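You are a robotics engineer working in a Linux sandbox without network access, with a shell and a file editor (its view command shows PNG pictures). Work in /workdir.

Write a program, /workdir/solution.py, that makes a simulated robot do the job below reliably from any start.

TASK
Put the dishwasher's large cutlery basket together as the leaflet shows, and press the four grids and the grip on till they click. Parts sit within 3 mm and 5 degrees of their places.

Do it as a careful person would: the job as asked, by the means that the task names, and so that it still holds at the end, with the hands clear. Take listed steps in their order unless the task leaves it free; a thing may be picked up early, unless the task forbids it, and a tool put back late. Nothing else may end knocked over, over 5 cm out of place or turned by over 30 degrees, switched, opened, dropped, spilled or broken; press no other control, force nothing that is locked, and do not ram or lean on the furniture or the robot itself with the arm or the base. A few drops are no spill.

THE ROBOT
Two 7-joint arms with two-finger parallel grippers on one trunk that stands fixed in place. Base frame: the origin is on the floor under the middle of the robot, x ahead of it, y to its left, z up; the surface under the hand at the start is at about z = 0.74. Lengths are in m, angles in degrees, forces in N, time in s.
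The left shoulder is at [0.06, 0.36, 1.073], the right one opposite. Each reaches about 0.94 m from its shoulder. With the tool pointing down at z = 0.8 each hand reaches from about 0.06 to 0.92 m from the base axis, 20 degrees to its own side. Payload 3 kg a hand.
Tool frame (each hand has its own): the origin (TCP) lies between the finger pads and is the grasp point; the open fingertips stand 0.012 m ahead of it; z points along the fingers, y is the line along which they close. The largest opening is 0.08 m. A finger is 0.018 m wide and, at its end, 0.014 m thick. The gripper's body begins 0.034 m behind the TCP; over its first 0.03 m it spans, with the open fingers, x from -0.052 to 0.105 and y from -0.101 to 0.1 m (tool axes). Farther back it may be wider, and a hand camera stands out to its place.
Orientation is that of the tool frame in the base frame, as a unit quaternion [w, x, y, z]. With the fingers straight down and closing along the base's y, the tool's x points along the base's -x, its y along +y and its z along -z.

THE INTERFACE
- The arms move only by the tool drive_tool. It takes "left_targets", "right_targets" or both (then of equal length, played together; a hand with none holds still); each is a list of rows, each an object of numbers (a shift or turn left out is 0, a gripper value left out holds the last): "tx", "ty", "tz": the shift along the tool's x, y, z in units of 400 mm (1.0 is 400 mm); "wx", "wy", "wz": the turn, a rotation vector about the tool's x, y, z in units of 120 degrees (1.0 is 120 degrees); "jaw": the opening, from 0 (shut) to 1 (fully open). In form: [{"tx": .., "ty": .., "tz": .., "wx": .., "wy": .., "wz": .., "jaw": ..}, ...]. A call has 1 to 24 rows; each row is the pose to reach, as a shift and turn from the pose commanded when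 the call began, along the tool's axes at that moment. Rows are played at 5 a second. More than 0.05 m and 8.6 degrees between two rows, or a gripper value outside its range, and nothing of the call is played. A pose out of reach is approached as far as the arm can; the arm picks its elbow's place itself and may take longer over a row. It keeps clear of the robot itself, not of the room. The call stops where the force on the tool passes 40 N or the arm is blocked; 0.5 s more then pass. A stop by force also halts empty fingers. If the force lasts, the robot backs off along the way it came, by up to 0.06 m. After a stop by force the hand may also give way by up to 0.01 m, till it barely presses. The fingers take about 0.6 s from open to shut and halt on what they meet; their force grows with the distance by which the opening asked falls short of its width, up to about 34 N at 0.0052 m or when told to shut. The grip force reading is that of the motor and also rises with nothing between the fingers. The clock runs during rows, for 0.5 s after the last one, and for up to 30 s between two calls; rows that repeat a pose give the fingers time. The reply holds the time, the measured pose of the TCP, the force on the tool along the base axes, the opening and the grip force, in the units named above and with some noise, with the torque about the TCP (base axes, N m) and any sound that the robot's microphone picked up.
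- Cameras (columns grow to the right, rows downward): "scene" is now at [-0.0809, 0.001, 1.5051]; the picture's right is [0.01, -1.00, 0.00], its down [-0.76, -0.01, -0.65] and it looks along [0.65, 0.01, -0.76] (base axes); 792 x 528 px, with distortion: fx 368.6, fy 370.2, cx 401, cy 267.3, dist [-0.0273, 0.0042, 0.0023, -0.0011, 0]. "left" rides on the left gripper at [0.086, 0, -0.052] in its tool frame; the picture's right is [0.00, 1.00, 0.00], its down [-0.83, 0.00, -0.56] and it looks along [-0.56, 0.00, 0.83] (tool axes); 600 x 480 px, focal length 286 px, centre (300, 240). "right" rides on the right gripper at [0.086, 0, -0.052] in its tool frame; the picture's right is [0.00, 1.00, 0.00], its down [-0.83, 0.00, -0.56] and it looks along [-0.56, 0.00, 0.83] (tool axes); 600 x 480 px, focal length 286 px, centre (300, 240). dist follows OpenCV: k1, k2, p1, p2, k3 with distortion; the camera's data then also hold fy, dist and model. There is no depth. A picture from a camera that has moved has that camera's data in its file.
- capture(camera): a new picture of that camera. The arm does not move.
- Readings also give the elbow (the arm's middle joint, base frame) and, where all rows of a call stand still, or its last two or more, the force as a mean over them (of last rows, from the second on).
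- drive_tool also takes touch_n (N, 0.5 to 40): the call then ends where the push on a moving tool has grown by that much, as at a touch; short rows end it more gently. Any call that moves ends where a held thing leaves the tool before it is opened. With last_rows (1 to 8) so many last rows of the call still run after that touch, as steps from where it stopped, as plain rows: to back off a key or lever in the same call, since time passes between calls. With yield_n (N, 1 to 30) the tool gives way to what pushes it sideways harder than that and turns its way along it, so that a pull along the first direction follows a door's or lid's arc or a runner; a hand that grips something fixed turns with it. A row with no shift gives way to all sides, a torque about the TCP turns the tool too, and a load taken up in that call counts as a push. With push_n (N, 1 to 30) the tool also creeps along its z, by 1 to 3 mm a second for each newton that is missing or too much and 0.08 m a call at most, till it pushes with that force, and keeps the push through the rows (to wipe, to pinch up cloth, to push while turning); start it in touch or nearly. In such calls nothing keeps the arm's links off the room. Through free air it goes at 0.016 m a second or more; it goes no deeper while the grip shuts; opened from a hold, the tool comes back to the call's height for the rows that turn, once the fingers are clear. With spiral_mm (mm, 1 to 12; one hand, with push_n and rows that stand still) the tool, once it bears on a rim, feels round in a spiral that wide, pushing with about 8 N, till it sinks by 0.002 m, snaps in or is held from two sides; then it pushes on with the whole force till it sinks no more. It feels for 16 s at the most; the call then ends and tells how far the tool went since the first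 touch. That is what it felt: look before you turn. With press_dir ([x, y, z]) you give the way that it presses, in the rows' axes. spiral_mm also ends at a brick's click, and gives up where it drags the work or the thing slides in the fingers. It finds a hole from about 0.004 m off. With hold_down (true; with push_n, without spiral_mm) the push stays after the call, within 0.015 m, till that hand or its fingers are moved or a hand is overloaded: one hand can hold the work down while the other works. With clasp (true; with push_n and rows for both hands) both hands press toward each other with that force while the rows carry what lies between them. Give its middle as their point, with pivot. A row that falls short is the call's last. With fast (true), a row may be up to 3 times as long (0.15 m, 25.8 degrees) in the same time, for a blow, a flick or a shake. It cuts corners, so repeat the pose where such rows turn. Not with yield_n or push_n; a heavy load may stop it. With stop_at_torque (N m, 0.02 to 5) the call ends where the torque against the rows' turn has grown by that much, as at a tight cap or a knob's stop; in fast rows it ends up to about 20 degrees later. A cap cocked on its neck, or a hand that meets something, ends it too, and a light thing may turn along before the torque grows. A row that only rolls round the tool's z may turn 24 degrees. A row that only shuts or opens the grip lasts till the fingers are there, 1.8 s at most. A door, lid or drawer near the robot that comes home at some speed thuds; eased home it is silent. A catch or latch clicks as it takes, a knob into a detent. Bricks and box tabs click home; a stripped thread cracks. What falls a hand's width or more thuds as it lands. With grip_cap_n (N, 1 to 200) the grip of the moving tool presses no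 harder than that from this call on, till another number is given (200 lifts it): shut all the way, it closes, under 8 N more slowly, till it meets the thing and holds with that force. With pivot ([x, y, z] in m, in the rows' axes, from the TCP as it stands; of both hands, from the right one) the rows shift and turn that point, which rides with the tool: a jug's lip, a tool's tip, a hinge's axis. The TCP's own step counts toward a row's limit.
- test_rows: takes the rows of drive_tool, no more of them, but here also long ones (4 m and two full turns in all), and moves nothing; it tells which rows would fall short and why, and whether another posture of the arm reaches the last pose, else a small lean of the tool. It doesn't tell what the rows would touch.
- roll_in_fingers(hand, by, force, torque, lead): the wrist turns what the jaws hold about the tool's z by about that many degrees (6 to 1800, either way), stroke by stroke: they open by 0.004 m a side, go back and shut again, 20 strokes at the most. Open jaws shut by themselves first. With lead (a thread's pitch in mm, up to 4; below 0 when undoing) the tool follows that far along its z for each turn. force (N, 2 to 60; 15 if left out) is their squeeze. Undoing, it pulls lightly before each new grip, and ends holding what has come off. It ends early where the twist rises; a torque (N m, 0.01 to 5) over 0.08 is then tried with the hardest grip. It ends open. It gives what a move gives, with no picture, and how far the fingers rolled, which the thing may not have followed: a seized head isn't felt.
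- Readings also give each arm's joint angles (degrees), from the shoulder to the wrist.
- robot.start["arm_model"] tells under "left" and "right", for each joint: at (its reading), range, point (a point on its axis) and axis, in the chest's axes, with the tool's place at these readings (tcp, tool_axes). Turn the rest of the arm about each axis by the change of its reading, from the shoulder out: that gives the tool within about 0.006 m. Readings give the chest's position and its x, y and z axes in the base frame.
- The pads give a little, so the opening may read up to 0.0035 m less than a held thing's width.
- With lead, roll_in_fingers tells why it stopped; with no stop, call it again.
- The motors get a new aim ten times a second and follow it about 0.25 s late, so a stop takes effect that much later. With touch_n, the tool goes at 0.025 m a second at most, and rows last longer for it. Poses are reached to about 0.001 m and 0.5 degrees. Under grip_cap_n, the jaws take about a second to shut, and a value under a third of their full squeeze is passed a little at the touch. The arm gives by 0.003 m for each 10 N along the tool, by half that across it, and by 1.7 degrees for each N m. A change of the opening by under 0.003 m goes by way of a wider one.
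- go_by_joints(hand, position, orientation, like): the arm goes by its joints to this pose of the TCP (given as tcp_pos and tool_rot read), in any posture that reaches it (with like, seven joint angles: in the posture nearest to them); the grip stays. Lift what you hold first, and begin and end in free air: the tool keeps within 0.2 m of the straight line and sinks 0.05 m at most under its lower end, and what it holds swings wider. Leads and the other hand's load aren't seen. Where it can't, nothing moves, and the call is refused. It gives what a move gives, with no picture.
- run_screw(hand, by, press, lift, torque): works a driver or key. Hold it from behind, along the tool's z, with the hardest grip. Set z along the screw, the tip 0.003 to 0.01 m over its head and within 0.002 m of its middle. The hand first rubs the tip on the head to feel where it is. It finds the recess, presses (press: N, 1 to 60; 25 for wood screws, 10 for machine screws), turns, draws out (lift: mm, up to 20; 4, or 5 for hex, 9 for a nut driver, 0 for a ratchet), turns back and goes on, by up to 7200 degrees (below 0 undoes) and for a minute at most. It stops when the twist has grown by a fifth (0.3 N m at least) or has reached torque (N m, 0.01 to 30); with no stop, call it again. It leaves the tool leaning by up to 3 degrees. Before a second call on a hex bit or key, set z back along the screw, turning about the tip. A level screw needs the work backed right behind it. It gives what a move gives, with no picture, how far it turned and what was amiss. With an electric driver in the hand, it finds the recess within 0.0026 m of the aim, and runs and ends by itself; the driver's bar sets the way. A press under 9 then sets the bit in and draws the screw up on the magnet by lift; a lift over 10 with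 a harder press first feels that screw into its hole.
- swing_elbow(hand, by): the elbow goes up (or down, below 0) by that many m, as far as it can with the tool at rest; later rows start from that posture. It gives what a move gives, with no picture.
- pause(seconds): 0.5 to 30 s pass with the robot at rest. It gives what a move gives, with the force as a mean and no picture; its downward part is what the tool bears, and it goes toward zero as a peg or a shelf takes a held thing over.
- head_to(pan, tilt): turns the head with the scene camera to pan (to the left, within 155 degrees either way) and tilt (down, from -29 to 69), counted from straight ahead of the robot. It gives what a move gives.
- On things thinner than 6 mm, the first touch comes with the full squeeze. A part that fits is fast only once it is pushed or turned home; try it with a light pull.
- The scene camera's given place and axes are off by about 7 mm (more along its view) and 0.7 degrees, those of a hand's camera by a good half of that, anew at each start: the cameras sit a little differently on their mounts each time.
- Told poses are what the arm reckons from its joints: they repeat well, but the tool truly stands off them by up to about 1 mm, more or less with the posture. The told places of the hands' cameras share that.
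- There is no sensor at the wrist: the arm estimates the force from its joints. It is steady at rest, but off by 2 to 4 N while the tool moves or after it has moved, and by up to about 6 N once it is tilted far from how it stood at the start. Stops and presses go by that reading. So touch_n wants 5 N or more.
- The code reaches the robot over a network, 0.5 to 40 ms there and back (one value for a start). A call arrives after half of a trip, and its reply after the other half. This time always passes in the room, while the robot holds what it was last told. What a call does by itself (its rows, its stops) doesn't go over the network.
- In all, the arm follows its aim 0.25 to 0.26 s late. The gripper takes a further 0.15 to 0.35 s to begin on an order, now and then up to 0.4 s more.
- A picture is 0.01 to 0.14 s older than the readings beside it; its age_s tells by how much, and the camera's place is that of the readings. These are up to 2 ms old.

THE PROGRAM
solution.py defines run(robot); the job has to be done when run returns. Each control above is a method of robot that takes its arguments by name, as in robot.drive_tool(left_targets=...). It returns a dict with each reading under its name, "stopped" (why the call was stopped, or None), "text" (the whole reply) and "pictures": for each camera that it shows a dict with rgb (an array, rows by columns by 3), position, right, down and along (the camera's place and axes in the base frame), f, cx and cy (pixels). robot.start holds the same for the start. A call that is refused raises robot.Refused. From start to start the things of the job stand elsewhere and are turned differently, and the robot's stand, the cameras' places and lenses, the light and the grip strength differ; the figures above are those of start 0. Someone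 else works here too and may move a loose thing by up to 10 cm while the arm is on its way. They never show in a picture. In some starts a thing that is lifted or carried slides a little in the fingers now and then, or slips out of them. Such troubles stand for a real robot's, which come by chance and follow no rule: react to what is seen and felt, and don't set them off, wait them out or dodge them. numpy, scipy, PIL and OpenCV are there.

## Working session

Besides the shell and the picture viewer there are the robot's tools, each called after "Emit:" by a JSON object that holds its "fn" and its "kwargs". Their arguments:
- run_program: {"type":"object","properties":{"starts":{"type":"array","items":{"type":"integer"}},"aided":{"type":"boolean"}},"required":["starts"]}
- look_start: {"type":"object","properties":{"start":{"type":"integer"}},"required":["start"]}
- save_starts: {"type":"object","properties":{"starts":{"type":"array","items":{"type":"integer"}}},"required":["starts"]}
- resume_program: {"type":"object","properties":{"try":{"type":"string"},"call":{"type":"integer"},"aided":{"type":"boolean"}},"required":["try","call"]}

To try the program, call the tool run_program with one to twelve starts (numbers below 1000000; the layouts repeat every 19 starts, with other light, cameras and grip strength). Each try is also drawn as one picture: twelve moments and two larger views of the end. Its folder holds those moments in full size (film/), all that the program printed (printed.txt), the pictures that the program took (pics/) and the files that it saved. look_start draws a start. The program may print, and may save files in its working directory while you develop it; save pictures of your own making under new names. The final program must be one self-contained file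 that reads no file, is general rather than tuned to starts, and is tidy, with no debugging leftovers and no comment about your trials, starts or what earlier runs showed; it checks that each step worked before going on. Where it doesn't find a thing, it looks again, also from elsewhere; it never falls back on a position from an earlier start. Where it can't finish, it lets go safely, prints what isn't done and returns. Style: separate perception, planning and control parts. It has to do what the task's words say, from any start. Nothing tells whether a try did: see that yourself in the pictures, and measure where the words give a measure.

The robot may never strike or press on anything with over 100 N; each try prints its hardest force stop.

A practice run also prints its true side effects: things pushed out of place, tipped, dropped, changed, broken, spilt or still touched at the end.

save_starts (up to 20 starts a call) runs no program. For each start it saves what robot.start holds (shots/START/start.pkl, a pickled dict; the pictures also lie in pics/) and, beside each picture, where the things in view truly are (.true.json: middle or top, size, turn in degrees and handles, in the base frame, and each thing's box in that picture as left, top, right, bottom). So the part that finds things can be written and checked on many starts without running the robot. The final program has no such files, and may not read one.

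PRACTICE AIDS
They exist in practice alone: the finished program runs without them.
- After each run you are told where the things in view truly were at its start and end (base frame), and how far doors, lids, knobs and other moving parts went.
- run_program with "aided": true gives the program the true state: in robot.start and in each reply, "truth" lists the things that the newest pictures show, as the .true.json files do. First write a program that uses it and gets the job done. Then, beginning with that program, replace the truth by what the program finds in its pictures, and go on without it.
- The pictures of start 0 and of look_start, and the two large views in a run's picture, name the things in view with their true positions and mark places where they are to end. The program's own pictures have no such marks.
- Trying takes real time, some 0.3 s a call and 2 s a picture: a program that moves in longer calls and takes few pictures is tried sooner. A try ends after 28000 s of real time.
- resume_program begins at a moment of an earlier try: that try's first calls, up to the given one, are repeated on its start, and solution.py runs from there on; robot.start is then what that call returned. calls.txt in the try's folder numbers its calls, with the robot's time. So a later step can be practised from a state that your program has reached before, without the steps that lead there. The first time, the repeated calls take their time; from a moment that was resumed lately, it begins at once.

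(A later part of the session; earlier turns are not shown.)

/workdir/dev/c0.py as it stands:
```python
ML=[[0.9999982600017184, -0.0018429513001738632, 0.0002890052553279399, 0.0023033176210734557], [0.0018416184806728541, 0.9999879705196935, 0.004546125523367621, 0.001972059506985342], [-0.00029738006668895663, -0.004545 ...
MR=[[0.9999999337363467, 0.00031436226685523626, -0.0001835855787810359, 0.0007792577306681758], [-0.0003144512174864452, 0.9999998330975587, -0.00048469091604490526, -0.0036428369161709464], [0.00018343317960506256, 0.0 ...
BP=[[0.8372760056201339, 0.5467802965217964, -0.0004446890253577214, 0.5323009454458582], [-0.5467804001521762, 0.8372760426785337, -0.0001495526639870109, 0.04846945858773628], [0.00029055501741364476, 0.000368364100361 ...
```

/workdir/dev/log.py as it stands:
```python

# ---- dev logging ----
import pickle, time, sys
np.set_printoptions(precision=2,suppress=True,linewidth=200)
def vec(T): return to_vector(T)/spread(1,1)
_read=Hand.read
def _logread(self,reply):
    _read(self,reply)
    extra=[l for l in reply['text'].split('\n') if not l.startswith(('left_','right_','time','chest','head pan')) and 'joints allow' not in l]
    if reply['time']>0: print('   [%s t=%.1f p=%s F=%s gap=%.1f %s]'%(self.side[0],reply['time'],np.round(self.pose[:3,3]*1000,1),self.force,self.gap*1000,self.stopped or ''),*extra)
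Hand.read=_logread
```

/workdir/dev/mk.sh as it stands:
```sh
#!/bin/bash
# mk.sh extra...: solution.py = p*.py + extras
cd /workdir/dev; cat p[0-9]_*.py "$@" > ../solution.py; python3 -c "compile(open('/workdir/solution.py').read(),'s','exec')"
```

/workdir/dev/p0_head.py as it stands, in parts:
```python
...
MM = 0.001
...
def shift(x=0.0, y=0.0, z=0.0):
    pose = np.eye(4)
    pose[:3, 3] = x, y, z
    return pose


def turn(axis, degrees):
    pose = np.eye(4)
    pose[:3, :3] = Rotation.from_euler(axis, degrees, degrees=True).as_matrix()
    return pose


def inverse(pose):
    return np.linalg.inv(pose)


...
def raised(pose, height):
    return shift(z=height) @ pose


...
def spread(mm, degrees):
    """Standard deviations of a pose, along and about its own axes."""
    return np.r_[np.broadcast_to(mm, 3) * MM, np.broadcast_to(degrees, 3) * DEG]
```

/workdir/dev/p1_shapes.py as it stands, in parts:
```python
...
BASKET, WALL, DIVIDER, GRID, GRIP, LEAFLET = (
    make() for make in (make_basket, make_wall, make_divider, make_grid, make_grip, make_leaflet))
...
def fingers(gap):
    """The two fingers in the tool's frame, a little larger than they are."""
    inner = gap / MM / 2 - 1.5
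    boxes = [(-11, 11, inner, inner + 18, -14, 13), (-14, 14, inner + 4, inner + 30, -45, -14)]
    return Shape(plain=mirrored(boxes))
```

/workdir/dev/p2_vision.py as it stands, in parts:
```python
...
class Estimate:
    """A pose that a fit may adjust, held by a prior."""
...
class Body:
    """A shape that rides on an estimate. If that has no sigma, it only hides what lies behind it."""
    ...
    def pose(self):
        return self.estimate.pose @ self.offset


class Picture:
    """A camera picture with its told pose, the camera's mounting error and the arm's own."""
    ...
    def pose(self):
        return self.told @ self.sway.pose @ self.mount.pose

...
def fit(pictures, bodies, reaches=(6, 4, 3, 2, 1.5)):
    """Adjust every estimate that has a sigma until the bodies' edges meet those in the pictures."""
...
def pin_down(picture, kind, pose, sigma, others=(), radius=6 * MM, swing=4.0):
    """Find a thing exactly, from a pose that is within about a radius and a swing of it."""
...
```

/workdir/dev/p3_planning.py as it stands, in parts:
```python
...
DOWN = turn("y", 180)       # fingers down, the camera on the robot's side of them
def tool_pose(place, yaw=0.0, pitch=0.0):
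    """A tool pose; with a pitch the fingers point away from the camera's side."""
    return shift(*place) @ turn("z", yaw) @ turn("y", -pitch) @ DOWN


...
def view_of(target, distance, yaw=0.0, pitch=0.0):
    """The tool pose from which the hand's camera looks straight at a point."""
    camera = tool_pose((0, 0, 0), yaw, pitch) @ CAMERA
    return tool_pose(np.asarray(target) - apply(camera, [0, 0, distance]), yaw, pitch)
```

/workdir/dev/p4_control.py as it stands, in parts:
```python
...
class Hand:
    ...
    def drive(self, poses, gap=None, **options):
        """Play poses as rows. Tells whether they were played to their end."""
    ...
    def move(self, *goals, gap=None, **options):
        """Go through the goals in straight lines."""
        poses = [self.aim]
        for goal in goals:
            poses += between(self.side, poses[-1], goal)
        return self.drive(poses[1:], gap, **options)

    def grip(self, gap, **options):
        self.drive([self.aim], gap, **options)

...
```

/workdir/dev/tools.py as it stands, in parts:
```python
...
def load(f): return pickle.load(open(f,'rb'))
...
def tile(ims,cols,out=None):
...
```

```bash
cd /workdir; grep -v "^   \[" runs/008_start0/printed.txt | cut -c1-230; grep "stopped" runs/008_start0/printed.txt | cut -c1-100
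```

```text
pre [-0.55 -0.54 -0.07 -0.56  0.05 -0.46] 0.7836879432624113 221
a basket [530.04  52.28 740.13   0.14   0.02 -33.17] 0.73 part in seat [ 0.22  0.2  95.11  0.12  0.62 -0.15] 0.8 in hand [-0.37  0.72  0.61  0.13  0.39 -0.14] sway [ 0.12  0.36 -0.22  0.42 -0.15  0.26] err [0.36 0.07 0.32 0.07 0.1
TRY 0 0
   at [-0.52  1.   93.02  0.36  0.1  -0.15]
   at [ 0.12  1.22 89.82  0.52  0.14 -0.15] False
t0 basket [530.26  51.99 740.24   0.23   0.04 -33.15] 0.74 part in seat [ 0.66 -0.   95.61 -0.13 -0.61 -0.35] 0.86 in hand [-0.58  0.22  1.01  0.04 -0.2  -0.37] sway [-0.42 -0.15 -0.52  0.32 -0.15  0.36] err [0.37 0.07 0.33 0.05 0
TRY 1 0
   at [ 1.49 -0.11 93.61 -0.21  0.21 -0.09]
   at [ 1.49 -0.16 91.91 -0.26  0.11 -0.09] False
t1 basket [530.19  52.27 740.38   0.25   0.   -33.19] 0.73 part in seat [ 1.83 -0.32 94.5   0.06 -0.27 -0.12] 0.84 in hand [-0.21  0.45  0.71  0.04 -0.19 -0.44] sway [ 0.3  -0.19 -0.41  0.31 -0.2   0.38] err [0.38 0.07 0.34 0.06 0
TRY 2 0
   at [ 1.53  0.32 93.5   0.06 -0.27 -0.27]
   at [ 2.39  0.05 89.2   0.06 -0.27 -0.12] False
t2 basket [530.23  52.66 740.27   0.21  -0.05 -33.18] 0.72 part in seat [ 3.2  -0.21 94.21 -0.11  0.17  0.53] 0.81 in hand [ 0.38  0.38  0.58 -0.   -0.1  -0.29] sway [ 0.37 -0.36 -0.27  0.29 -0.15  0.34] err [0.29 0.07 0.32 0.06 0
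TRY -1 0
   at [-1.15 -0.05 92.93 -0.21  0.23  0.12]
   at [-1.42 -0.12 89.23 -0.11  0.17  0.02] False
t3 basket [530.16  52.37 740.61   0.24  -0.07 -33.18] 0.7 part in seat [ 0.2   0.88 93.81  0.33  0.14 -0.04] 0.84 in hand [ 0.06  0.48  0.68  0.02  0.05 -0.45] sway [-0.   -0.11 -0.67  0.29 -0.14  0.32] err [0.4  0.06 0.34 0.06 0.
TRY -2 0
   at [-1.24  0.02 92.61  0.17  0.1  -0.14]
   at [-0.79  0.08 92.51  0.17  0.1  -0.04] False
t4 basket [530.3   52.41 740.13   0.17  -0.03 -33.2 ] 0.71 part in seat [-1.51 -0.1  94.75 -0.17 -0.47  0.43] 0.86 in hand [ 0.37  0.51  0.19  0.01 -0.08 -0.41] sway [ 0.18 -0.05 -0.08  0.35 -0.16  0.31] err [0.34 0.06 0.33 0.05 0
TRY 0 2
   at [ 0.73  1.96 92.94 -0.17 -0.47  0.43]
   at [ 0.77  1.87 88.54 -0.17 -0.47  0.43] False
t5 basket [530.12  52.43 740.38   0.23  -0.03 -33.18] 0.74 part in seat [ 0.42  2.5  95.06 -0.05  0.25  0.14] 0.84 in hand [ 0.32  0.62  0.84  0.04 -0.13 -0.27] sway [ 0.04 -0.02 -0.42  0.35 -0.12  0.36] err [0.32 0.07 0.34 0.06 0
TRY 0 3.5
   at [-1.26  3.7  93.26 -0.15  0.31 -0.48]
   at [-0.71  3.58 92.06 -0.15  0.31 -0.38] False
t6 basket [530.44  52.38 740.31   0.26  -0.07 -33.2 ] 0.72 part in seat [ 1.26  3.77 94.82  0.24  0.11  0.08] 0.82 in hand [ 0.2   0.32  0.39  0.1   0.05 -0.35] sway [ 0.1  -0.21 -0.41  0.3  -0.15  0.34] err [0.37 0.07 0.34 0.06 0
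TRY 0 0
   at [ 0.04  0.7  92.63  0.24  0.11  0.08]
   at [ 0.33  0.42 91.63  0.24  0.11  0.08] False
end [-0.02 -0.09 -0.36  0.05  0.03  0.02] 0.8664383561643836 253
tip over top 60.61853088517162
pre [-0.17 -0.88  0.18 -0.29 -0.07 -0.65] 0.7697594501718213 224
a basket [531.15  52.2  740.46  -0.    -0.08 -33.1 ] 0.59 part in seat [ 0.69 -1.19 95.22 -0.09 -0.24 -0.53] 0.48 in hand [ 0.25 -0.49  0.15 -0.12 -0.43 -0.09] sway [ 2.84  1.04  1.82  0.12 -0.28 -0.32] err [0.29 0.08 0.31 0.06 0.
TRY 0 0
   at [ 0.17 -0.58 93.22 -0.09 -0.24 -0.53]
   at [-0.25  0.51 13.32  0.33  0.05 -0.02] True
end [ 0.47 -0.49 -0.31 -0.13 -0.62  0.62] 0.859375 220
tip over top -0.6722658187972286
pre [-0.09 -0.39  0.15 -0.22 -0.05 -0.61] 0.8743718592964824 174
a basket [530.44  52.9  740.44   0.11   0.03 -33.24] 0.7 part in seat [ 1.53 -0.54 97.13 -0.01  0.28 -0.89] 0.74 in hand [ 0.77  0.38  1.38  0.06  0.19 -0.34] sway [ 0.29  0.17 -0.05  0.37 -0.09  0.28] err [0.2  0.07 0.22 0.07 0.1
TRY 0 0
   at [ 0.64  0.89 93.04  0.09  0.23  0.03]
   at [-0.02  0.01  0.04 -0.01  0.28 -0.12] False
end [ 0.49 -0.76  0.08 -0.51 -0.32  0.92] 0.8333333333333334 170
tip over top -0.9234137953160371
pre [ 0.16 -0.12  0.07 -0.05  0.   -0.33] 0.946969696969697 125
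a basket [530.04  52.51 740.1    0.04   0.09 -33.36] 0.72 part in seat [-0.23  1.32 95.29  0.26  0.78 -0.65] 0.73 in hand [ 0.26  0.41 -0.26  0.2   0.73 -0.72] sway [-0.    0.12 -0.34  0.38 -0.12  0.32] err [0.46 0.06 0.27 0.06 0.
TRY 0 0
   at [ 0.1   0.37 93.3   0.08 -0.03 -0.23]
   at [ 0.28  0.53 12.6   0.14  0.07 -0.13] True
end [-0.97  0.03  1.11 -0.18 -0.26 -0.06] 0.8490566037735849 135
tip over top -0.15560856126685962
   [l t=108.8 p=[517.4  98.7 844.4] F=[-0.9 -1.5  4.7] gap=0.0 stopped in row 1 (left hand): the for
   [l t=129.1 p=[544.    5.4 827. ] F=[ 1.5 -4.  -0.3] gap=2.4 stopped in row 3 (left hand): the for
```

View /workdir/runs/008_start0/film.png

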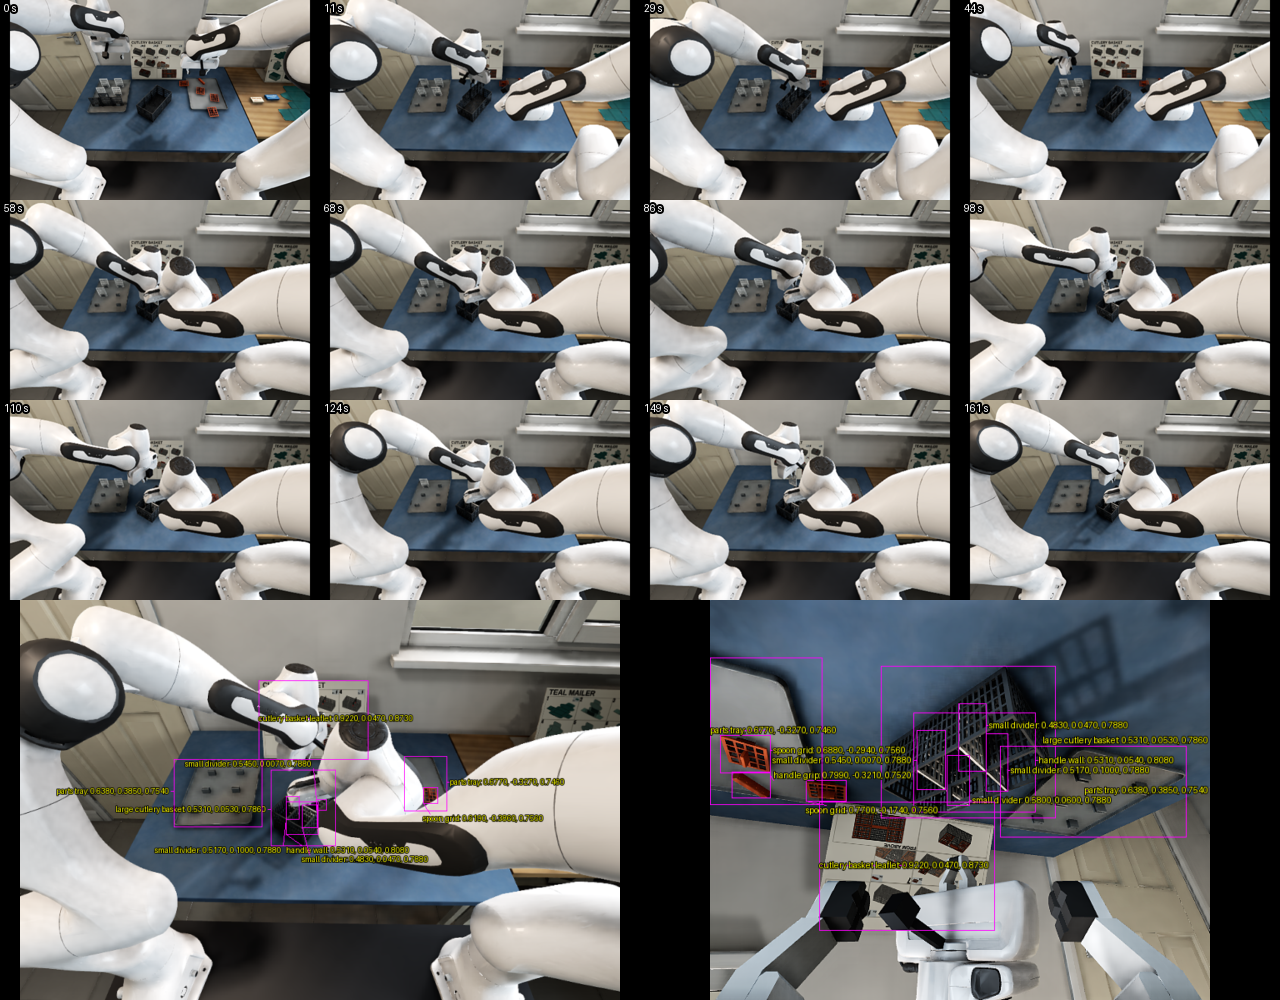

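```bash
cd /workdir; sed -n 8,18p runs/008_start0/printed.txt | cut -c1-400; grep -n -i -E "sound|click|thud|heard" runs/008_start0/printed.txt | cut -c1-300; tail -3 runs/008_start0/calls.txt
cd dev; python3 - <<'EOF'
from tools import *
ims=[]
for n in ['d0_a_r','d0_a_l','d1_a_r','d3_a_l']:
    ims.append(np.ascontiguousarray((255*(load('../runs/008_start0/'+n+'.pkl')['pic']['rgb'][::-1,::-1,::-1]/255.)**0.7).astype(np.uint8)))
tile(ims,2,'a')
EOF
```

```text
   [l t=47.4 p=[631.  328.8 827.2] F=[2.4 0.6 0.5] gap=2.4 ]
   [l t=48.9 p=[631.9 328.8 986.7] F=[ 0.6 -0.9  2.1] gap=2.4 ]
   [r t=50.7 p=[ 360.5  -14.8 1028.2] F=[-0.9 -0.2 -1.5] gap=80.1 ]
   [l t=55.3 p=[482.7  46.3 987.2] F=[ 0.6 -1.6  1.7] gap=2.4 ]
   [l t=57.6 p=[482.7  46.2 922.6] F=[ 1.4 -1.8  2.3] gap=2.4 ]
a basket [530.04  52.28 740.13   0.14   0.02 -33.17] 0.73 part in seat [ 0.22  0.2  95.11  0.12  0.62 -0.15] 0.8 in hand [-0.37  0.72  0.61  0.13  0.39 -0.14] sway [ 0.12  0.36 -0.22  0.42 -0.15  0.26] err [0.36 0.07 0.32 0.07 0.19 0.14]
TRY 0 0
   [l t=58.9 p=[481.5  45.2 920.5] F=[ 0.2 -1.8  1.6] gap=2.4 ]
   at [-0.52  1.   93.02  0.36  0.1  -0.15]
   [l t=59.6 p=[481.9  45.8 917.3] F=[ 0.6 -2.   0.7] gap=2.4 ] left hand out of reach, approached as far as the arm can: row 1 (row 1: the arm would meet the other arm; short by 0.03 m and 0.0 degrees)
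   at [ 0.12  1.22 89.82  0.52  0.14 -0.15] False
156 158.1 s drive_tool
157 159.8 s drive_tool
158 161.0 s drive_tool
```

View /workdir/pics/a.png

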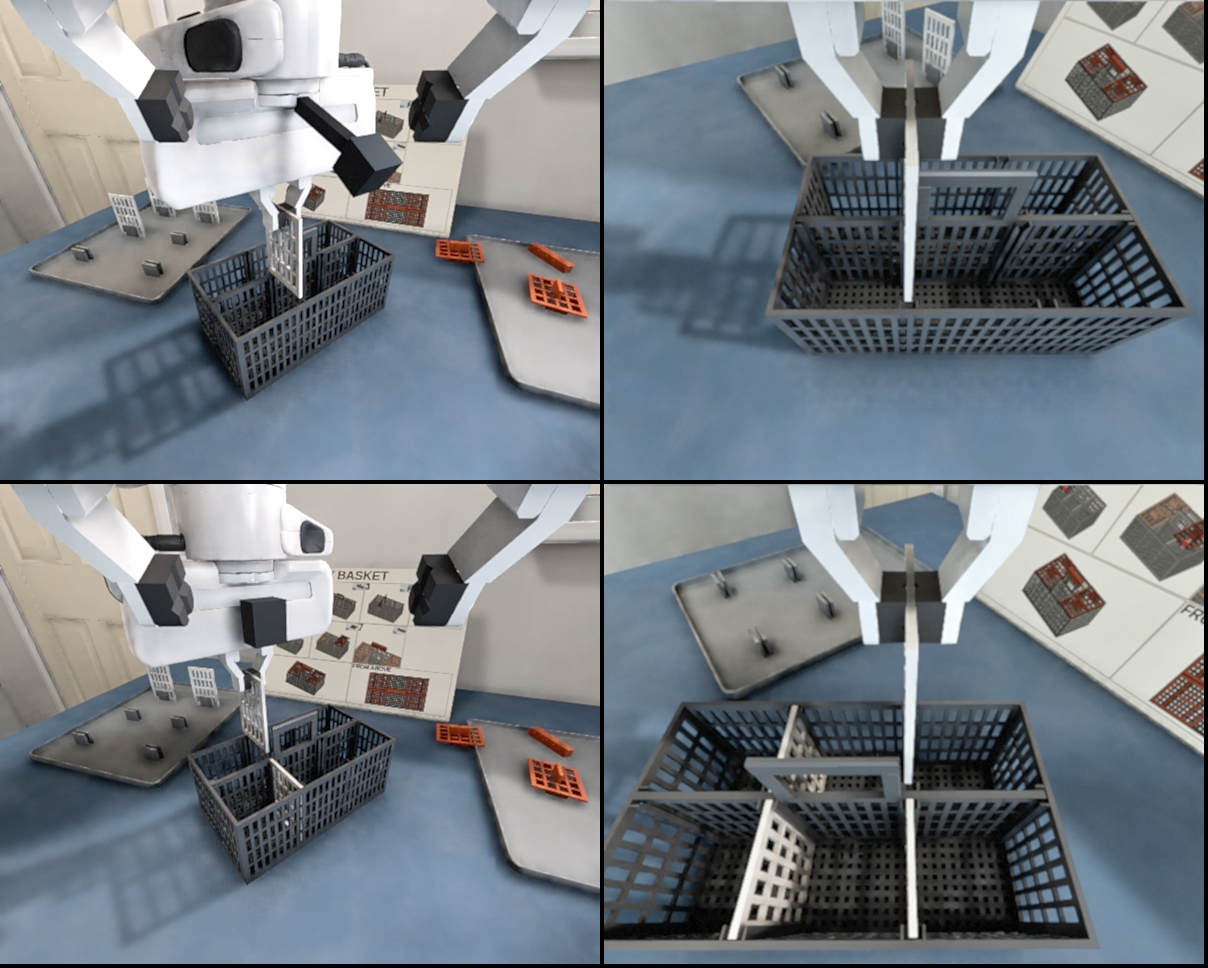

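```bash
cd /workdir/dev
cat > e7.py <<'EOF'
def snap(h,name):
    r=h.robot.capture(camera=h.side); pickle.dump(dict(pic=r['pictures'][h.side],pose=h.pose,truth=r.get('truth')),open(name+'.pkl','wb'))
    return Picture(r['pictures'][h.side],h.mount,[Body(fingers(h.gap),Estimate(h.pose))])
def run(robot):
    if 'left_tcp_pos' not in robot.start: robot.start=robot.pause(seconds=.5)
    L,R=Hand(robot,'left'),Hand(robot,'right')
    L.mount=Estimate(np.array(ML)); R.mount=Estimate(np.array(MR))
    B=Body(BASKET.shape,Estimate(shift(.531,.053,.74)@turn('z',-33.1),spread([3,3,.5],[.1,.1,2])))
    others=[Body(WALL.shape,B.estimate,shift(z=.004))]+[Body(DIVIDER.shape,B.estimate,shift(x,y,.004)@turn('z',90)) for x in (-.037,.037) for y in (-.0315,.0315)]
    L.move(raised(L.pose,.08),tool_pose([.45,.4,1.05]),gap=.08)
    L.move(view_of([0.533,0.053,0.85],0.36,-100,35))
    jobs=[(GRID,.688,-.294,.744,-11,-1,-1,(0,0)),(GRID,.619,-.386,.744,-7,-1,1,(1.5,0)),(GRID,.489,-.346,.743,5,1,-1,(0,1.5)),(GRID,.77,-.174,.743,87,1,1,(2.5,2.5)),(GRIP,.799,-.321,.744,29,0,0,(0,0))]
    for n,(K,px,py,pz,yaw,sx,sy,off) in enumerate(jobs):
        g=shift(z=K.grasp_height)@DOWN
        R.move(raised(R.pose,1.0-R.pose[2,3]))
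        D0=shift(px,py,pz)@turn('z',yaw)
        R.move(raised(D0@g,.2),gap=.08); R.move(raised(D0@g,.07))
        p=snap(R,'g%d_pre'%n); b=pin_down(p,K,D0,spread([4,4,3],[5,5,5])); print('pre',vec(inverse(D0)@b.pose),b.support,b.count,b.estimate.error/spread(1,1))
        D0=b.pose
        R.move(raised(D0@g,.03),gap=.03);R.move(D0@g); R.grip(0)
        R.move(raised(D0@g,.02),raised(D0@g,.2))
        hold=inverse(g)
        seat=lambda: B.pose@(shift(sx*.0738,sy*.0315,.084) if K is GRID else shift(z=.119))
        R.move(raised(seat()@g,.12)); R.move(raised(seat()@g,.03))
        def measure(tag):
            nonlocal hold
            pr,pl=snap(R,'g%d_'%n+tag+'_r'),snap(L,'g%d_'%n+tag+'_l'); pl.sway.sigma=spread(1.5,.3)
            W=Body(K.shape,Estimate(R.pose@hold,spread([3,1,3],[1,2,1])))
            for ps in ([pr],[pl,pr]):
                B.estimate.prior=B.estimate.pose
                fit(ps,[B,W]+others); hold=inverse(R.pose)@W.pose
                print(tag,'basket',vec(B.pose),round(B.support,2),'part in seat',vec(inverse(seat())@W.pose),round(W.support,2),'in hand',vec(g@hold),'sway',vec(pl.sway.pose),'err',W.estimate.error/spread(1,1))
        measure('a')
        tgt=seat()@shift(off[0]*MM,off[1]*MM)@inverse(hold)
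        R.move(raised(tgt,.02))
        print('   at',vec(inverse(seat())@R.pose@hold))
        for f in (6,8,12,15):
            ok=R.move(raised(tgt,-.012),touch_n=f)
            print('   at',vec(inverse(seat())@R.pose@hold),ok)
            if 'click' in R.text: break
        R.drive([R.pose]*3,push_n=25); print('   at',vec(inverse(seat())@R.pose@hold))
        R.grip(.03); R.move(raised(R.pose,.04))
        pr,pl=snap(R,'g%d_end_r'%n),snap(L,'g%d_end_l'%n); pl.sway.sigma=spread(1.5,.3)
        W=Body(K.shape,Estimate(seat(),spread([2,2,3],[2,2,2]))); fit([pl,pr],[B,W]+others); print('end',vec(inverse(seat())@W.pose),W.support,W.count)
        others.append(Body(K.shape,B.estimate,inverse(B.pose)@W.pose))
    R.move(raised(R.pose,.1))
EOF
./mk.sh log.py c0.py e7.py
```

```text
(no output)
```

Emit:
{"fn": "resume_program", "kwargs": {"try": "008_start0", "call": 158, "aided": true}}

```text
start 0: the program ran to its end; ended at 298 s after 113 calls; force stops 1, the hardest at 40 N; side effects: none; picture: runs/009_start0/film.png
truly, at the start (base frame, m): large cutlery basket middle [0.533, 0.048, 0.786], turned -33.0 degrees; handle wall middle [0.534, 0.379, 0.808], turned -87.0 degrees; small divider middle [0.626, 0.439, 0.788], turned -87.0 degrees; small divider middle [0.631, 0.329, 0.788], turned -87.0 degrees; small divider middle [0.721, 0.444, 0.788], turned -87.0 degrees; small divider middle [0.726, 0.334, 0.788], turned -87.0 degrees; spoon grid middle [0.77, -0.174, 0.756], turned -93.0 degrees; spoon grid middle [0.688, -0.294, 0.756], turned 169.0 degrees; spoon grid middle [0.619, -0.386, 0.756], turned -7.0 degrees; spoon grid middle [0.489, -0.346, 0.756], turned 5.0 degrees; handle grip middle [0.799, -0.321, 0.752],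 turned 29.0 degrees; parts tray middle [0.677, -0.327, 0.746], turned -89.0 degrees; parts tray middle [0.639, 0.385, 0.754], turned -87.0 degrees
truly, at the end (base frame, m): large cutlery basket middle [0.533, 0.053, 0.786], turned -33.0 degrees; handle wall middle [0.533, 0.053, 0.808], turned -33.0 degrees; small divider middle [0.52, 0.101, 0.788], turned -123.0 degrees; small divider middle [0.485, 0.047, 0.788], turned 56.0 degrees; small divider middle [0.582, 0.06, 0.788], turned 57.0 degrees; small divider middle [0.547, 0.007, 0.788], turned 56.0 degrees; spoon grid middle [0.618, 0.036, 0.837], turned 147.0 degrees; spoon grid middle [0.454, 0.068, 0.838], turned 147.0 degrees; spoon grid middle [0.493, 0.118, 0.841], turned -33.0 degrees; spoon grid middle [0.578, -0.013, 0.838], turned -34.0 degrees; handle grip middle [0.533, 0.053, 0.87], turned -33.0 degrees; parts tray middle [0.638, 0.385, 0.754], turned -87.0 degrees; cutlery basket leaflet middle [0.928, 0.05, 0.873], turned -88.0 degrees
he hardest at 40 N
   at [-0.5  -0.65  6.22 -0.28 -0.02  0.04]
   [r t=289.5 p=[533.4  54.1 874.3] F=[-1.6 -1.3  1.3] gap=13.3 stopped in row 1 (right hand): the force on the tool changed by as much as was asked; the commanded pose now lies on the row's line, as far along as the tool got] heard: snap stops so far: 1, the hardest at 40 N stopped in row 1 (right hand): the force on the tool changed by as much as was asked; the commanded pose now lies on the row's line, as far along as the tool got
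   at [-0.47 -0.55  3.03 -0.34  0.56  0.15] False
   [r t=290.5 p=[533.4  54.1 874.2] F=[-2.1 -0.2  0.4] gap=13.3 stopped in row 1 (right hand): the force on the tool changed by as much as was asked; the commanded pose now lies on the row's line, as far along as the tool got] stops so far: 1, the hardest at 40 N stopped in row 1 (right hand): the force on the tool changed by as much as was asked; the commanded pose now lies on the row's line, as far along as the tool got
   at [-0.37 -0.48  2.92  0.05  0.08  0.14] False
   [r t=291.6 p=[534.   53.5 874.4] F=[-1.3 -0.9  0.5] gap=13.3 stopped in row 1 (right hand): the force on the tool changed by as much as was asked; the commanded pose now lies on the row's line, as far along as the tool got] stops so far: 1, the hardest at 40 N stopped in row 1 (right hand): the force on the tool changed by as much as was asked; the commanded pose now lies on the row's line, as far along as the tool got
   at [ 0.53 -0.71  3.11 -0.22 -0.24  0.14] False
   [r t=292.8 p=[534.4  54.  874.4] F=[-2.1 -0.9  1.2] gap=13.3 stopped in row 1 (right hand): the force on the tool changed by as much as was asked; the commanded pose now lies on the row's line, as far along as the tool got] stops so far: 1, the hardest at 40 N stopped in row 1 (right hand): the force on the tool changed by as much as was asked; the commanded pose now lies on the row's line, as far along as the tool got
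   at [ 0.61 -0.04  3.11 -0.07 -0.31  0.29] False
   [r t=293.9 p=[534.5  54.3 873.9] F=[-5.4 -4.6 24.3] gap=13.6 ] stops so far: 1, the hardest at 40 N
   at [ 0.55  0.27  2.61 -0.04 -0.42  0.14]
   [r t=295.9 p=[534.3  54.3 874. ] F=[-1.8 -1.   0.3] gap=30.4 ] stops so far: 1, the hardest at 40 N
   [r t=296.9 p=[533.2  53.6 902. ] F=[-1.8  1.1 -0.9] gap=30.4 ] stops so far: 1, the hardest at 40 N
end [ 0.14 -0.31  3.13  1.16 -0.72  0.33] 0.6883720930232559 148
   [r t=298.4 p=[532.5  53.1 989.6] F=[-1.   2.4 -1.3] gap=30.4 ] stops so far: 1, the hardest at 40 N
```

```bash
cd /workdir; sed -e 's/stopped in row [0-9] (right hand): the force on the tool changed by as much as was asked; the commanded pose now lies on the row.s line, as far along as the tool got/TOUCH/g' -e 's/stops so far: 1, the hardest at 40 N//' runs/009_start0/printed.txt | cut -c1-250
```

```text
   [l t=161.0 p=[578.3  59.1 943.9] F=[ 1.  -0.1 -1.1] gap=0.0 ]
   [r t=161.0 p=[ 361.   -14.7 1028.5] F=[-1.9  0.6 -0.7] gap=80.1 ]
   [l t=164.5 p=[ 449.2  400.4 1050.2] F=[-0.5 -0.3  0. ] gap=79.8 ]
   [l t=168.1 p=[573.1 285.1 985. ] F=[0.3 0.1 2. ] gap=79.8 ]
   [r t=168.8 p=[ 360.5  -14.2 1000.6] F=[-1.9  0.  -1.3] gap=80.1 ]
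   [r t=171.9 p=[ 687.7 -294.2  968.9] F=[-2.7  0.  -2. ] gap=80.1 ]
   [r t=173.3 p=[ 687.2 -294.   839.1] F=[-2.5 -0.1  0. ] gap=80.1 ]
pre [ 1.35  1.21 -1.13 -0.24 -0.61  0.22] 0.9581151832460733 366 [0.12 0.04 0.16 0.21 0.15 0.07]
   [r t=174.8 p=[ 688.8 -293.5  797.3] F=[-2.8  1.6 -1. ] gap=30.1 ]
   [r t=175.6 p=[ 689.8 -293.   768.1] F=[-1.4 -0.2 -1.1] gap=30.1 ]
   [r t=176.7 p=[ 688.9 -293.   767.4] F=[-0.9 -0.6 -1.2] gap=4.2 ]
   [r t=178.6 p=[ 688.5 -293.5  967.2] F=[-1.4  0.8 -0.5] gap=4.2 ]
   [r t=181.9 p=[452.1  66.9 968.3] F=[-2.7 -0.1 -1.6] gap=4.2 ]
   [r t=183.0 p=[452.   66.9 879.2] F=[-0.9 -1.3 -1. ] gap=4.2 ]
a basket [531.64  54.3  740.67  -0.05  -0.32 -32.62] 0.77 part in seat [-0.23 -0.54 30.43  0.31  1.14 -0.7 ] 0.86 in hand [-0.75 -0.01 -0.04 -0.09  0.69 -0.08] sway [0. 0. 0. 0. 0. 0.] err [0.11 0.03 0.07 0.11 0.15 0.08]
a basket [531.71  54.26 740.7   -0.06  -0.36 -32.62] 0.56 part in seat [-0.31 -0.53 30.48  0.3   1.22 -0.71] 0.76 in hand [-0.82  0.   -0.01 -0.1   0.73 -0.09] sway [-0.61  0.05 -0.44 -0.01  0.18 -0.04] err [0.1  0.03 0.07 0.11 0.13 0.08]
   [r t=184.0 p=[452.5  67.5 869.1] F=[-0.5 -0.8 -1.1] gap=4.2 ]
   at [ 0.25  0.17 20.36  0.18 -0.01 -0.1 ]
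   [r t=185.8 p=[452.3  67.8 848.7] F=[-1.9  0.   0.8] gap=4.2 TOUCH] heard: snap TOUCH
   at [-0.36  0.31 -0.03  0.19  0.35 -0.1 ] False
   [r t=186.8 p=[452.3  67.7 848.7] F=[-2.5 -0.2 -0.2] gap=4.2 TOUCH] TOUCH
   at [-0.25  0.19 -0.03  0.11  0.21  0.01] False
   [r t=187.8 p=[452.3  68.  848.6] F=[-2.2  0.2 -0.2] gap=4.2 TOUCH] TOUCH
   at [-0.36  0.46 -0.13  0.15  0.1   0.01] False
   [r t=189.0 p=[452.2  67.9 848.6] F=[-3.9 -0.6  0.2] gap=4.2 TOUCH] TOUCH
   at [-0.39  0.32 -0.13  0.15  0.1   0.01] False
   [r t=190.1 p=[452.7  68.5 848.5] F=[-9.  -5.1 23.8] gap=4.2 ]
   at [-0.28  1.2  -0.23  0.4   0.05  0.01]
   [r t=192.1 p=[452.6  68.4 848.5] F=[-3.3  0.5 -1.5] gap=30.4 ]
   [r t=193.1 p=[453.2  68.1 876.7] F=[-2.3 -0.6 -1.8] gap=30.4 ]
end [ 0.07 -0.25 -0.04 -0.06  0.07  0.02] 0.7596741344195519 373
   [r t=194.6 p=[453.2  68.1 989.4] F=[-1.5 -0.4 -0.6] gap=30.4 ]
   [r t=198.0 p=[ 618.7 -387.   958.4] F=[-1.4  2.1 -0.5] gap=79.8 ]
   [r t=199.3 p=[ 619.1 -386.6  828.9] F=[-2.4  2.2  0. ] gap=79.8 ]
pre [ 1.12  1.18 -1.37 -0.04 -0.55  0.05] 0.9240837696335078 353 [0.11 0.04 0.14 0.2  0.14 0.07]
   [r t=200.3 p=[ 619.7 -385.5  787.3] F=[-2.2  1.  -0.2] gap=29.7 ]
   [r t=201.3 p=[ 619.5 -385.7  766.3] F=[-3.2  0.4  3.6] gap=30.1 stopped in row 1 (right hand): the force on the tool passed its limit at 40 N (the readings are from after the stop); the commanded pose is now the measured one]  stopped in row 1 (ri
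   [r t=202.4 p=[ 619.4 -385.7  766.4] F=[-2.3 -0.3  0.6] gap=4.2 ] 
   [r t=204.3 p=[ 618.8 -384.8  966.9] F=[-1.6  0.  -1.6] gap=4.2 ] 
   [r t=207.9 p=[487.2 121.8 968.4] F=[-1.1 -1.4 -0.3] gap=4.2 ] 
   [r t=209.0 p=[486.3 122.2 879.4] F=[-3.2 -0.6 -0.5] gap=4.2 ] 
a basket [532.7   54.4  740.39  -0.12  -0.28 -32.68] 0.63 part in seat [-2.81  0.32 32.16  0.6  -0.27 -0.09] 0.62 in hand [-1.84 -0.3   1.25  0.12  0.14 -0.14] sway [0. 0. 0. 0. 0. 0.] err [0.14 0.03 0.07 0.18 0.18 0.07]
a basket [532.67  54.37 740.36  -0.14  -0.27 -32.68] 0.5 part in seat [-2.88  0.31 32.21  0.43 -0.21 -0.07] 0.38 in hand [-1.9  -0.3   1.26 -0.08  0.2  -0.12] sway [ 0.09  0.54  0.7   0.03  0.18 -0.08] err [0.13 0.03 0.07 0.18 0.17 0.07]
   [r t=210.1 p=[489.6 119.6 867.3] F=[-3.   0.3 -1.4] gap=4.2 ] 
   at [ 1.21 -0.14 20.09  0.29 -0.13 -0.07]
   [r t=211.5 p=[490.2 119.6 854.2] F=[-1.9  0.2 -0.2] gap=4.2 TOUCH]  TOUCH
   at [ 1.65  0.2   6.98  0.29 -0.13 -0.07] False
   [r t=212.5 p=[490.3 119.8 853.9] F=[-1.4  0.3  0.4] gap=4.2 TOUCH]  TOUCH
   at [ 1.72  0.41  6.68  0.24 -0.38 -0.21] False
   [r t=213.7 p=[490.  120.3 853.6] F=[-1.1  0.2 -0.1] gap=4.2 TOUCH]  TOUCH
   at [ 1.19  0.7   6.38  0.35 -0.35  0.04] False
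   [r t=214.9 p=[490.3 120.1 853.2] F=[-1.   1.6  1.8] gap=4.2 TOUCH]  TOUCH
   at [ 1.67  0.59  5.97  0.09 -0.67 -0.07] False
   [r t=216.0 p=[491.5 120.9 852. ] F=[-4.9 -3.3 22.6] gap=4.2 ] 
   at [ 2.43  2.12  4.76  0.58 -1.12 -0.1 ]
   [r t=218.3 p=[491.7 120.7 852.4] F=[-0.8  1.5 -1.8] gap=30.4 ] 
   [r t=219.3 p=[492.4 120.  879. ] F=[-2.5  0.3 -0.9] gap=30.4 ] 
end [ 2.12 -0.75  0.08 -2.38  2.94 -0.75] 0.2468916518650089 139
   [r t=220.8 p=[493.3 118.4 986.8] F=[-2.1 -0.1 -1.2] gap=30.4 ] 
   [r t=224.2 p=[ 490.2 -347.8  951.9] F=[-2.6  1.7 -0.5] gap=80.1 ] 
   [r t=225.5 p=[ 489. -346.  837.] F=[-0.9  1.5 -0.1] gap=80.1 ] 
pre [ 2.8   0.71 -0.56 -0.24 -6.57  0.29] 0.9765625 375 [0.1  0.05 0.16 0.26 0.17 0.08]
   [r t=227.0 p=[ 489.4 -345.7  796.7] F=[-2.5  0.6 -1. ] gap=30.1 ] 
   [r t=227.8 p=[ 489.8 -345.9  766.8] F=[-2.6  1.6 -0.3] gap=30.1 ] 
   [r t=228.9 p=[ 490.  -345.9  766.5] F=[-2.1  1.1  0.1] gap=4.2 ] 
   [r t=230.8 p=[ 489.1 -344.4  966.7] F=[-1.8 -1.2 -0.5] gap=4.2 ] 
   [r t=233.4 p=[579.6 -10.6 967.8] F=[-1.3 -0.1 -0.6] gap=4.2 ] 
   [r t=234.5 p=[579.6 -10.7 877.8] F=[-2.7  1.2 -0.3] gap=4.2 ] 
a basket [533.03  55.35 740.26  -0.03  -0.25 -32.92] 0.71 part in seat [ 0.64  1.44 29.53  0.02  0.19 -0.22] 0.91 in hand [-1.35  0.02  0.8   0.09  0.66 -0.25] sway [0. 0. 0. 0. 0. 0.] err [0.1  0.03 0.06 0.12 0.14 0.07]
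a basket [532.99  55.37 740.28  -0.04  -0.22 -32.93] 0.57 part in seat [ 0.63  1.44 29.54  0.05  0.16 -0.2 ] 0.89 in hand [-1.35  0.02  0.81  0.1   0.66 -0.24] sway [-0.98  0.42 -0.65  0.01  0.21 -0.09] err [0.1  0.03 0.06 0.12 0.14 0.07]
   [r t=235.6 p=[580.7 -10.8 865.6] F=[-2.6  1.4 -0.5] gap=4.2 ] 
   at [ 1.82  1.88 17.32 -0.12 -0.49 -0.2 ]
   [r t=237.2 p=[580.9 -10.6 848.1] F=[-1.3  1.2  0.4] gap=4.2 TOUCH] heard: snap  TOUCH
   at [ 1.61  2.18 -0.17 -0.03  0.02 -0.2 ] False
   [r t=238.2 p=[580.9 -10.6 848.1] F=[-2.5  1.1  0.3] gap=4.2 TOUCH]  TOUCH
   at [ 1.64  2.24 -0.17  0.12 -0.06 -0.2 ] False
   [r t=239.3 p=[580.8 -10.3 848.1] F=[-2.8  0.8  1. ] gap=4.2 TOUCH]  TOUCH
   at [ 1.43  2.3  -0.17 -0.21 -0.16 -0.2 ] False
   [r t=240.5 p=[580.8 -10.2 848.1] F=[-2.2  0.5  0.2] gap=4.2 TOUCH]  TOUCH
   at [ 1.38  2.39 -0.17 -0.21 -0.16 -0.2 ] False
   [r t=241.7 p=[581.1 -10.2 848.2] F=[-9.5 -3.5 24.9] gap=4.2 ] 
   at [ 1.66  2.61 -0.07 -0.07 -0.23 -0.09]
   [r t=243.6 p=[581.1 -10.6 848.2] F=[-2.3  0.4  0.7] gap=30.4 ] 
   [r t=244.7 p=[581.1 -11.8 876.4] F=[-2.1  0.9 -0.8] gap=30.4 ] 
end [-0.04  0.12 -0.06 -0.22  0.12 -0.57] 0.8873994638069705 331
   [r t=246.3 p=[581.2 -12.2 987.8] F=[-1.7  1.3 -0.8] gap=30.4 ] 
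   [r t=250.1 p=[ 769.4 -174.6  956.2] F=[-1.9  2.  -0.4] gap=80.1 ] 
   [r t=251.5 p=[ 770.5 -175.   826.5] F=[-2.2  0.1  0.2] gap=80.1 ] 
pre [-2.26 -0.07  0.42 -0.58  4.63  0.62] 0.7657894736842106 291 [0.14 0.04 0.15 0.2  0.13 0.09]
   [r t=253.0 p=[ 770.6 -175.4  786.9] F=[-0.6  0.5  0. ] gap=29.7 ] 
   [r t=253.8 p=[ 771.2 -174.7  766.2] F=[-3.4  0.4 16.5] gap=29.7 ] 
   [r t=255.1 p=[ 771.7 -174.1  766.6] F=[-3.9  1.1 16. ] gap=4.2 ] 
   [r t=257.1 p=[ 769.4 -175.3  957. ] F=[-2.   1.2 -1.1] gap=4.2 ] 
   [r t=261.0 p=[613.7  42.2 957.5] F=[-2.   0.3 -1. ] gap=4.2 ] 
   [r t=262.1 p=[614.1  42.4 866.8] F=[-1.1  0.2  0. ] gap=4.2 ] 
a basket [535.75  55.91 739.97   0.12  -0.4  -32.32] 0.62 part in seat [-0.86 -0.35 18.59  0.13  0.46  0.16] 0.62 in hand [-1.37  0.15  0.83  0.06  0.75 -0.12] sway [0. 0. 0. 0. 0. 0.] err [0.14 0.03 0.07 0.18 0.18 0.07]
a basket [535.81  55.85 739.9    0.07  -0.43 -32.36] 0.54 part in seat [-0.91 -0.36 18.63  0.12  0.55  0.21] 0.54 in hand [-1.39  0.15  0.83  0.    0.79 -0.1 ] sway [-1.56  0.4  -0.36 -0.02  0.36 -0.14] err [0.14 0.03 0.07 0.18 0.18 0.07]
   [r t=263.2 p=[618.3  42.4 856.3] F=[-1.7  0.4 -0.3] gap=4.2 ] 
   at [ 2.88  1.81  8.08 -0.02 -0.21 -0.26]
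   [r t=264.2 p=[618.7  42.1 854.7] F=[-3.1  0.3 -0.6] gap=4.2 TOUCH]  TOUCH
   at [ 3.46  1.79  6.48  0.05 -0.43 -0.26] False
   [r t=265.2 p=[619.   42.7 854.5] F=[-1.9  0.2  0. ] gap=4.2 TOUCH]  TOUCH
   at [ 3.4   2.42  6.28 -0.06 -0.46 -0.37] False
   [r t=266.6 p=[619.   42.6 847.9] F=[-3.2  0.2  0.5] gap=4.2 TOUCH]  TOUCH
   at [ 3.15  2.33 -0.31 -0.    0.16 -0.01] False
   [r t=267.8 p=[619.   42.8 847.9] F=[-2.4 -0.6  0.8] gap=4.2 TOUCH]  TOUCH
   at [ 3.08  2.56 -0.31  0.14  0.08 -0.04] False
   [r t=268.9 p=[619.7  43.2 847.6] F=[-6.9 -4.7 23.3] gap=4.2 ] 
   at [ 3.53  3.34 -0.62  0.31 -0.11 -0.04]
   [r t=270.6 p=[620.   43.3 847.7] F=[-1.4  1.4  1.6] gap=30.1 ] 
   [r t=271.5 p=[619.1  43.  874.2] F=[-2.8 -1.2 -0.6] gap=30.4 ] 
end [-2.82  0.45  2.97 -1.68  2.12 -0.28] 0.13963963963963963 62
   [r t=273.1 p=[618.8  42.8 985.6] F=[-1.8  1.  -0.7] gap=30.4 ] 
   [r t=276.1 p=[ 799.3 -320.4  948.7] F=[-1.3  1.5 -1.6] gap=80.1 ] 
   [r t=277.4 p=[ 800.  -321.2  818.7] F=[-1.9  0.8  0. ] gap=80.1 ] 
pre [ 3.05 -2.04  0.03  0.54  1.28 -0.93] 0.95 114 [0.92 0.15 1.22 0.59 0.88 0.11]
   [r t=278.9 p=[ 803.3 -321.4  778.4] F=[-3.   1.2 -1.2] gap=30.1 ] 
   [r t=279.6 p=[ 806.5 -321.8  756.6] F=[-3.7 -0.7 13.7] gap=30.1 ] 
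   [r t=280.8 p=[ 806.6 -322.5  756.6] F=[-2.4 -0.6 11.9] gap=13.3 ] 
   [r t=282.7 p=[ 803.1 -321.2  947.6] F=[-1.6  0.8 -0.7] gap=13.3 ] 
   [r t=286.1 p=[533.9  57.  980.8] F=[-1.9  1.4 -1.1] gap=13.3 ] 
   [r t=287.2 p=[535.   56.4 891.5] F=[-2.1  1.5  0. ] gap=13.3 ] 
a basket [534.07  54.86 740.7   -0.14  -0.29 -33.5 ] 0.2 part in seat [ 0.39  1.47 18.81 -0.11 -2.06  0.58] 0.67 in hand [-0.44 -0.15  3.02 -0.01 -1.73 -0.15] sway [0. 0. 0. 0. 0. 0.] err [0.7  0.22 0.56 0.53 0.55 0.29]
a basket [533.67  54.42 740.48  -0.09  -0.28 -33.06] 0.46 part in seat [-0.1   2.18 20.21 -0.66 -0.37  0.14] 0.7 in hand [-0.97 -0.15  4.2  -0.5  -0.01 -0.14] sway [-0.58 -0.29 -0.49 -0.06  0.13  0.17] err [0.19 0.26 0.14 0.48 0.16 0.39]
   [r t=288.4 p=[533.2  54.1 877.5] F=[-1.4  0.5  1.2] gap=13.3 ] 
   at [-0.5  -0.65  6.22 -0.28 -0.02  0.04]
   [r t=289.5 p=[533.4  54.1 874.3] F=[-1.6 -1.3  1.3] gap=13.3 TOUCH] heard: snap  TOUCH
   at [-0.47 -0.55  3.03 -0.34  0.56  0.15] False
   [r t=290.5 p=[533.4  54.1 874.2] F=[-2.1 -0.2  0.4] gap=13.3 TOUCH]  TOUCH
   at [-0.37 -0.48  2.92  0.05  0.08  0.14] False
   [r t=291.6 p=[534.   53.5 874.4] F=[-1.3 -0.9  0.5] gap=13.3 TOUCH]  TOUCH
   at [ 0.53 -0.71  3.11 -0.22 -0.24  0.14] False
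   [r t=292.8 p=[534.4  54.  874.4] F=[-2.1 -0.9  1.2] gap=13.3 TOUCH]  TOUCH
   at [ 0.61 -0.04  3.11 -0.07 -0.31  0.29] False
   [r t=293.9 p=[534.5  54.3 873.9] F=[-5.4 -4.6 24.3] gap=13.6 ] 
   at [ 0.55  0.27  2.61 -0.04 -0.42  0.14]
   [r t=295.9 p=[534.3  54.3 874. ] F=[-1.8 -1.   0.3] gap=30.4 ] 
   [r t=296.9 p=[533.2  53.6 902. ] F=[-1.8  1.1 -0.9] gap=30.4 ] 
end [ 0.14 -0.31  3.13  1.16 -0.72  0.33] 0.6883720930232559 148
   [r t=298.4 p=[532.5  53.1 989.6] F=[-1.   2.4 -1.3] gap=30.4 ] 
```

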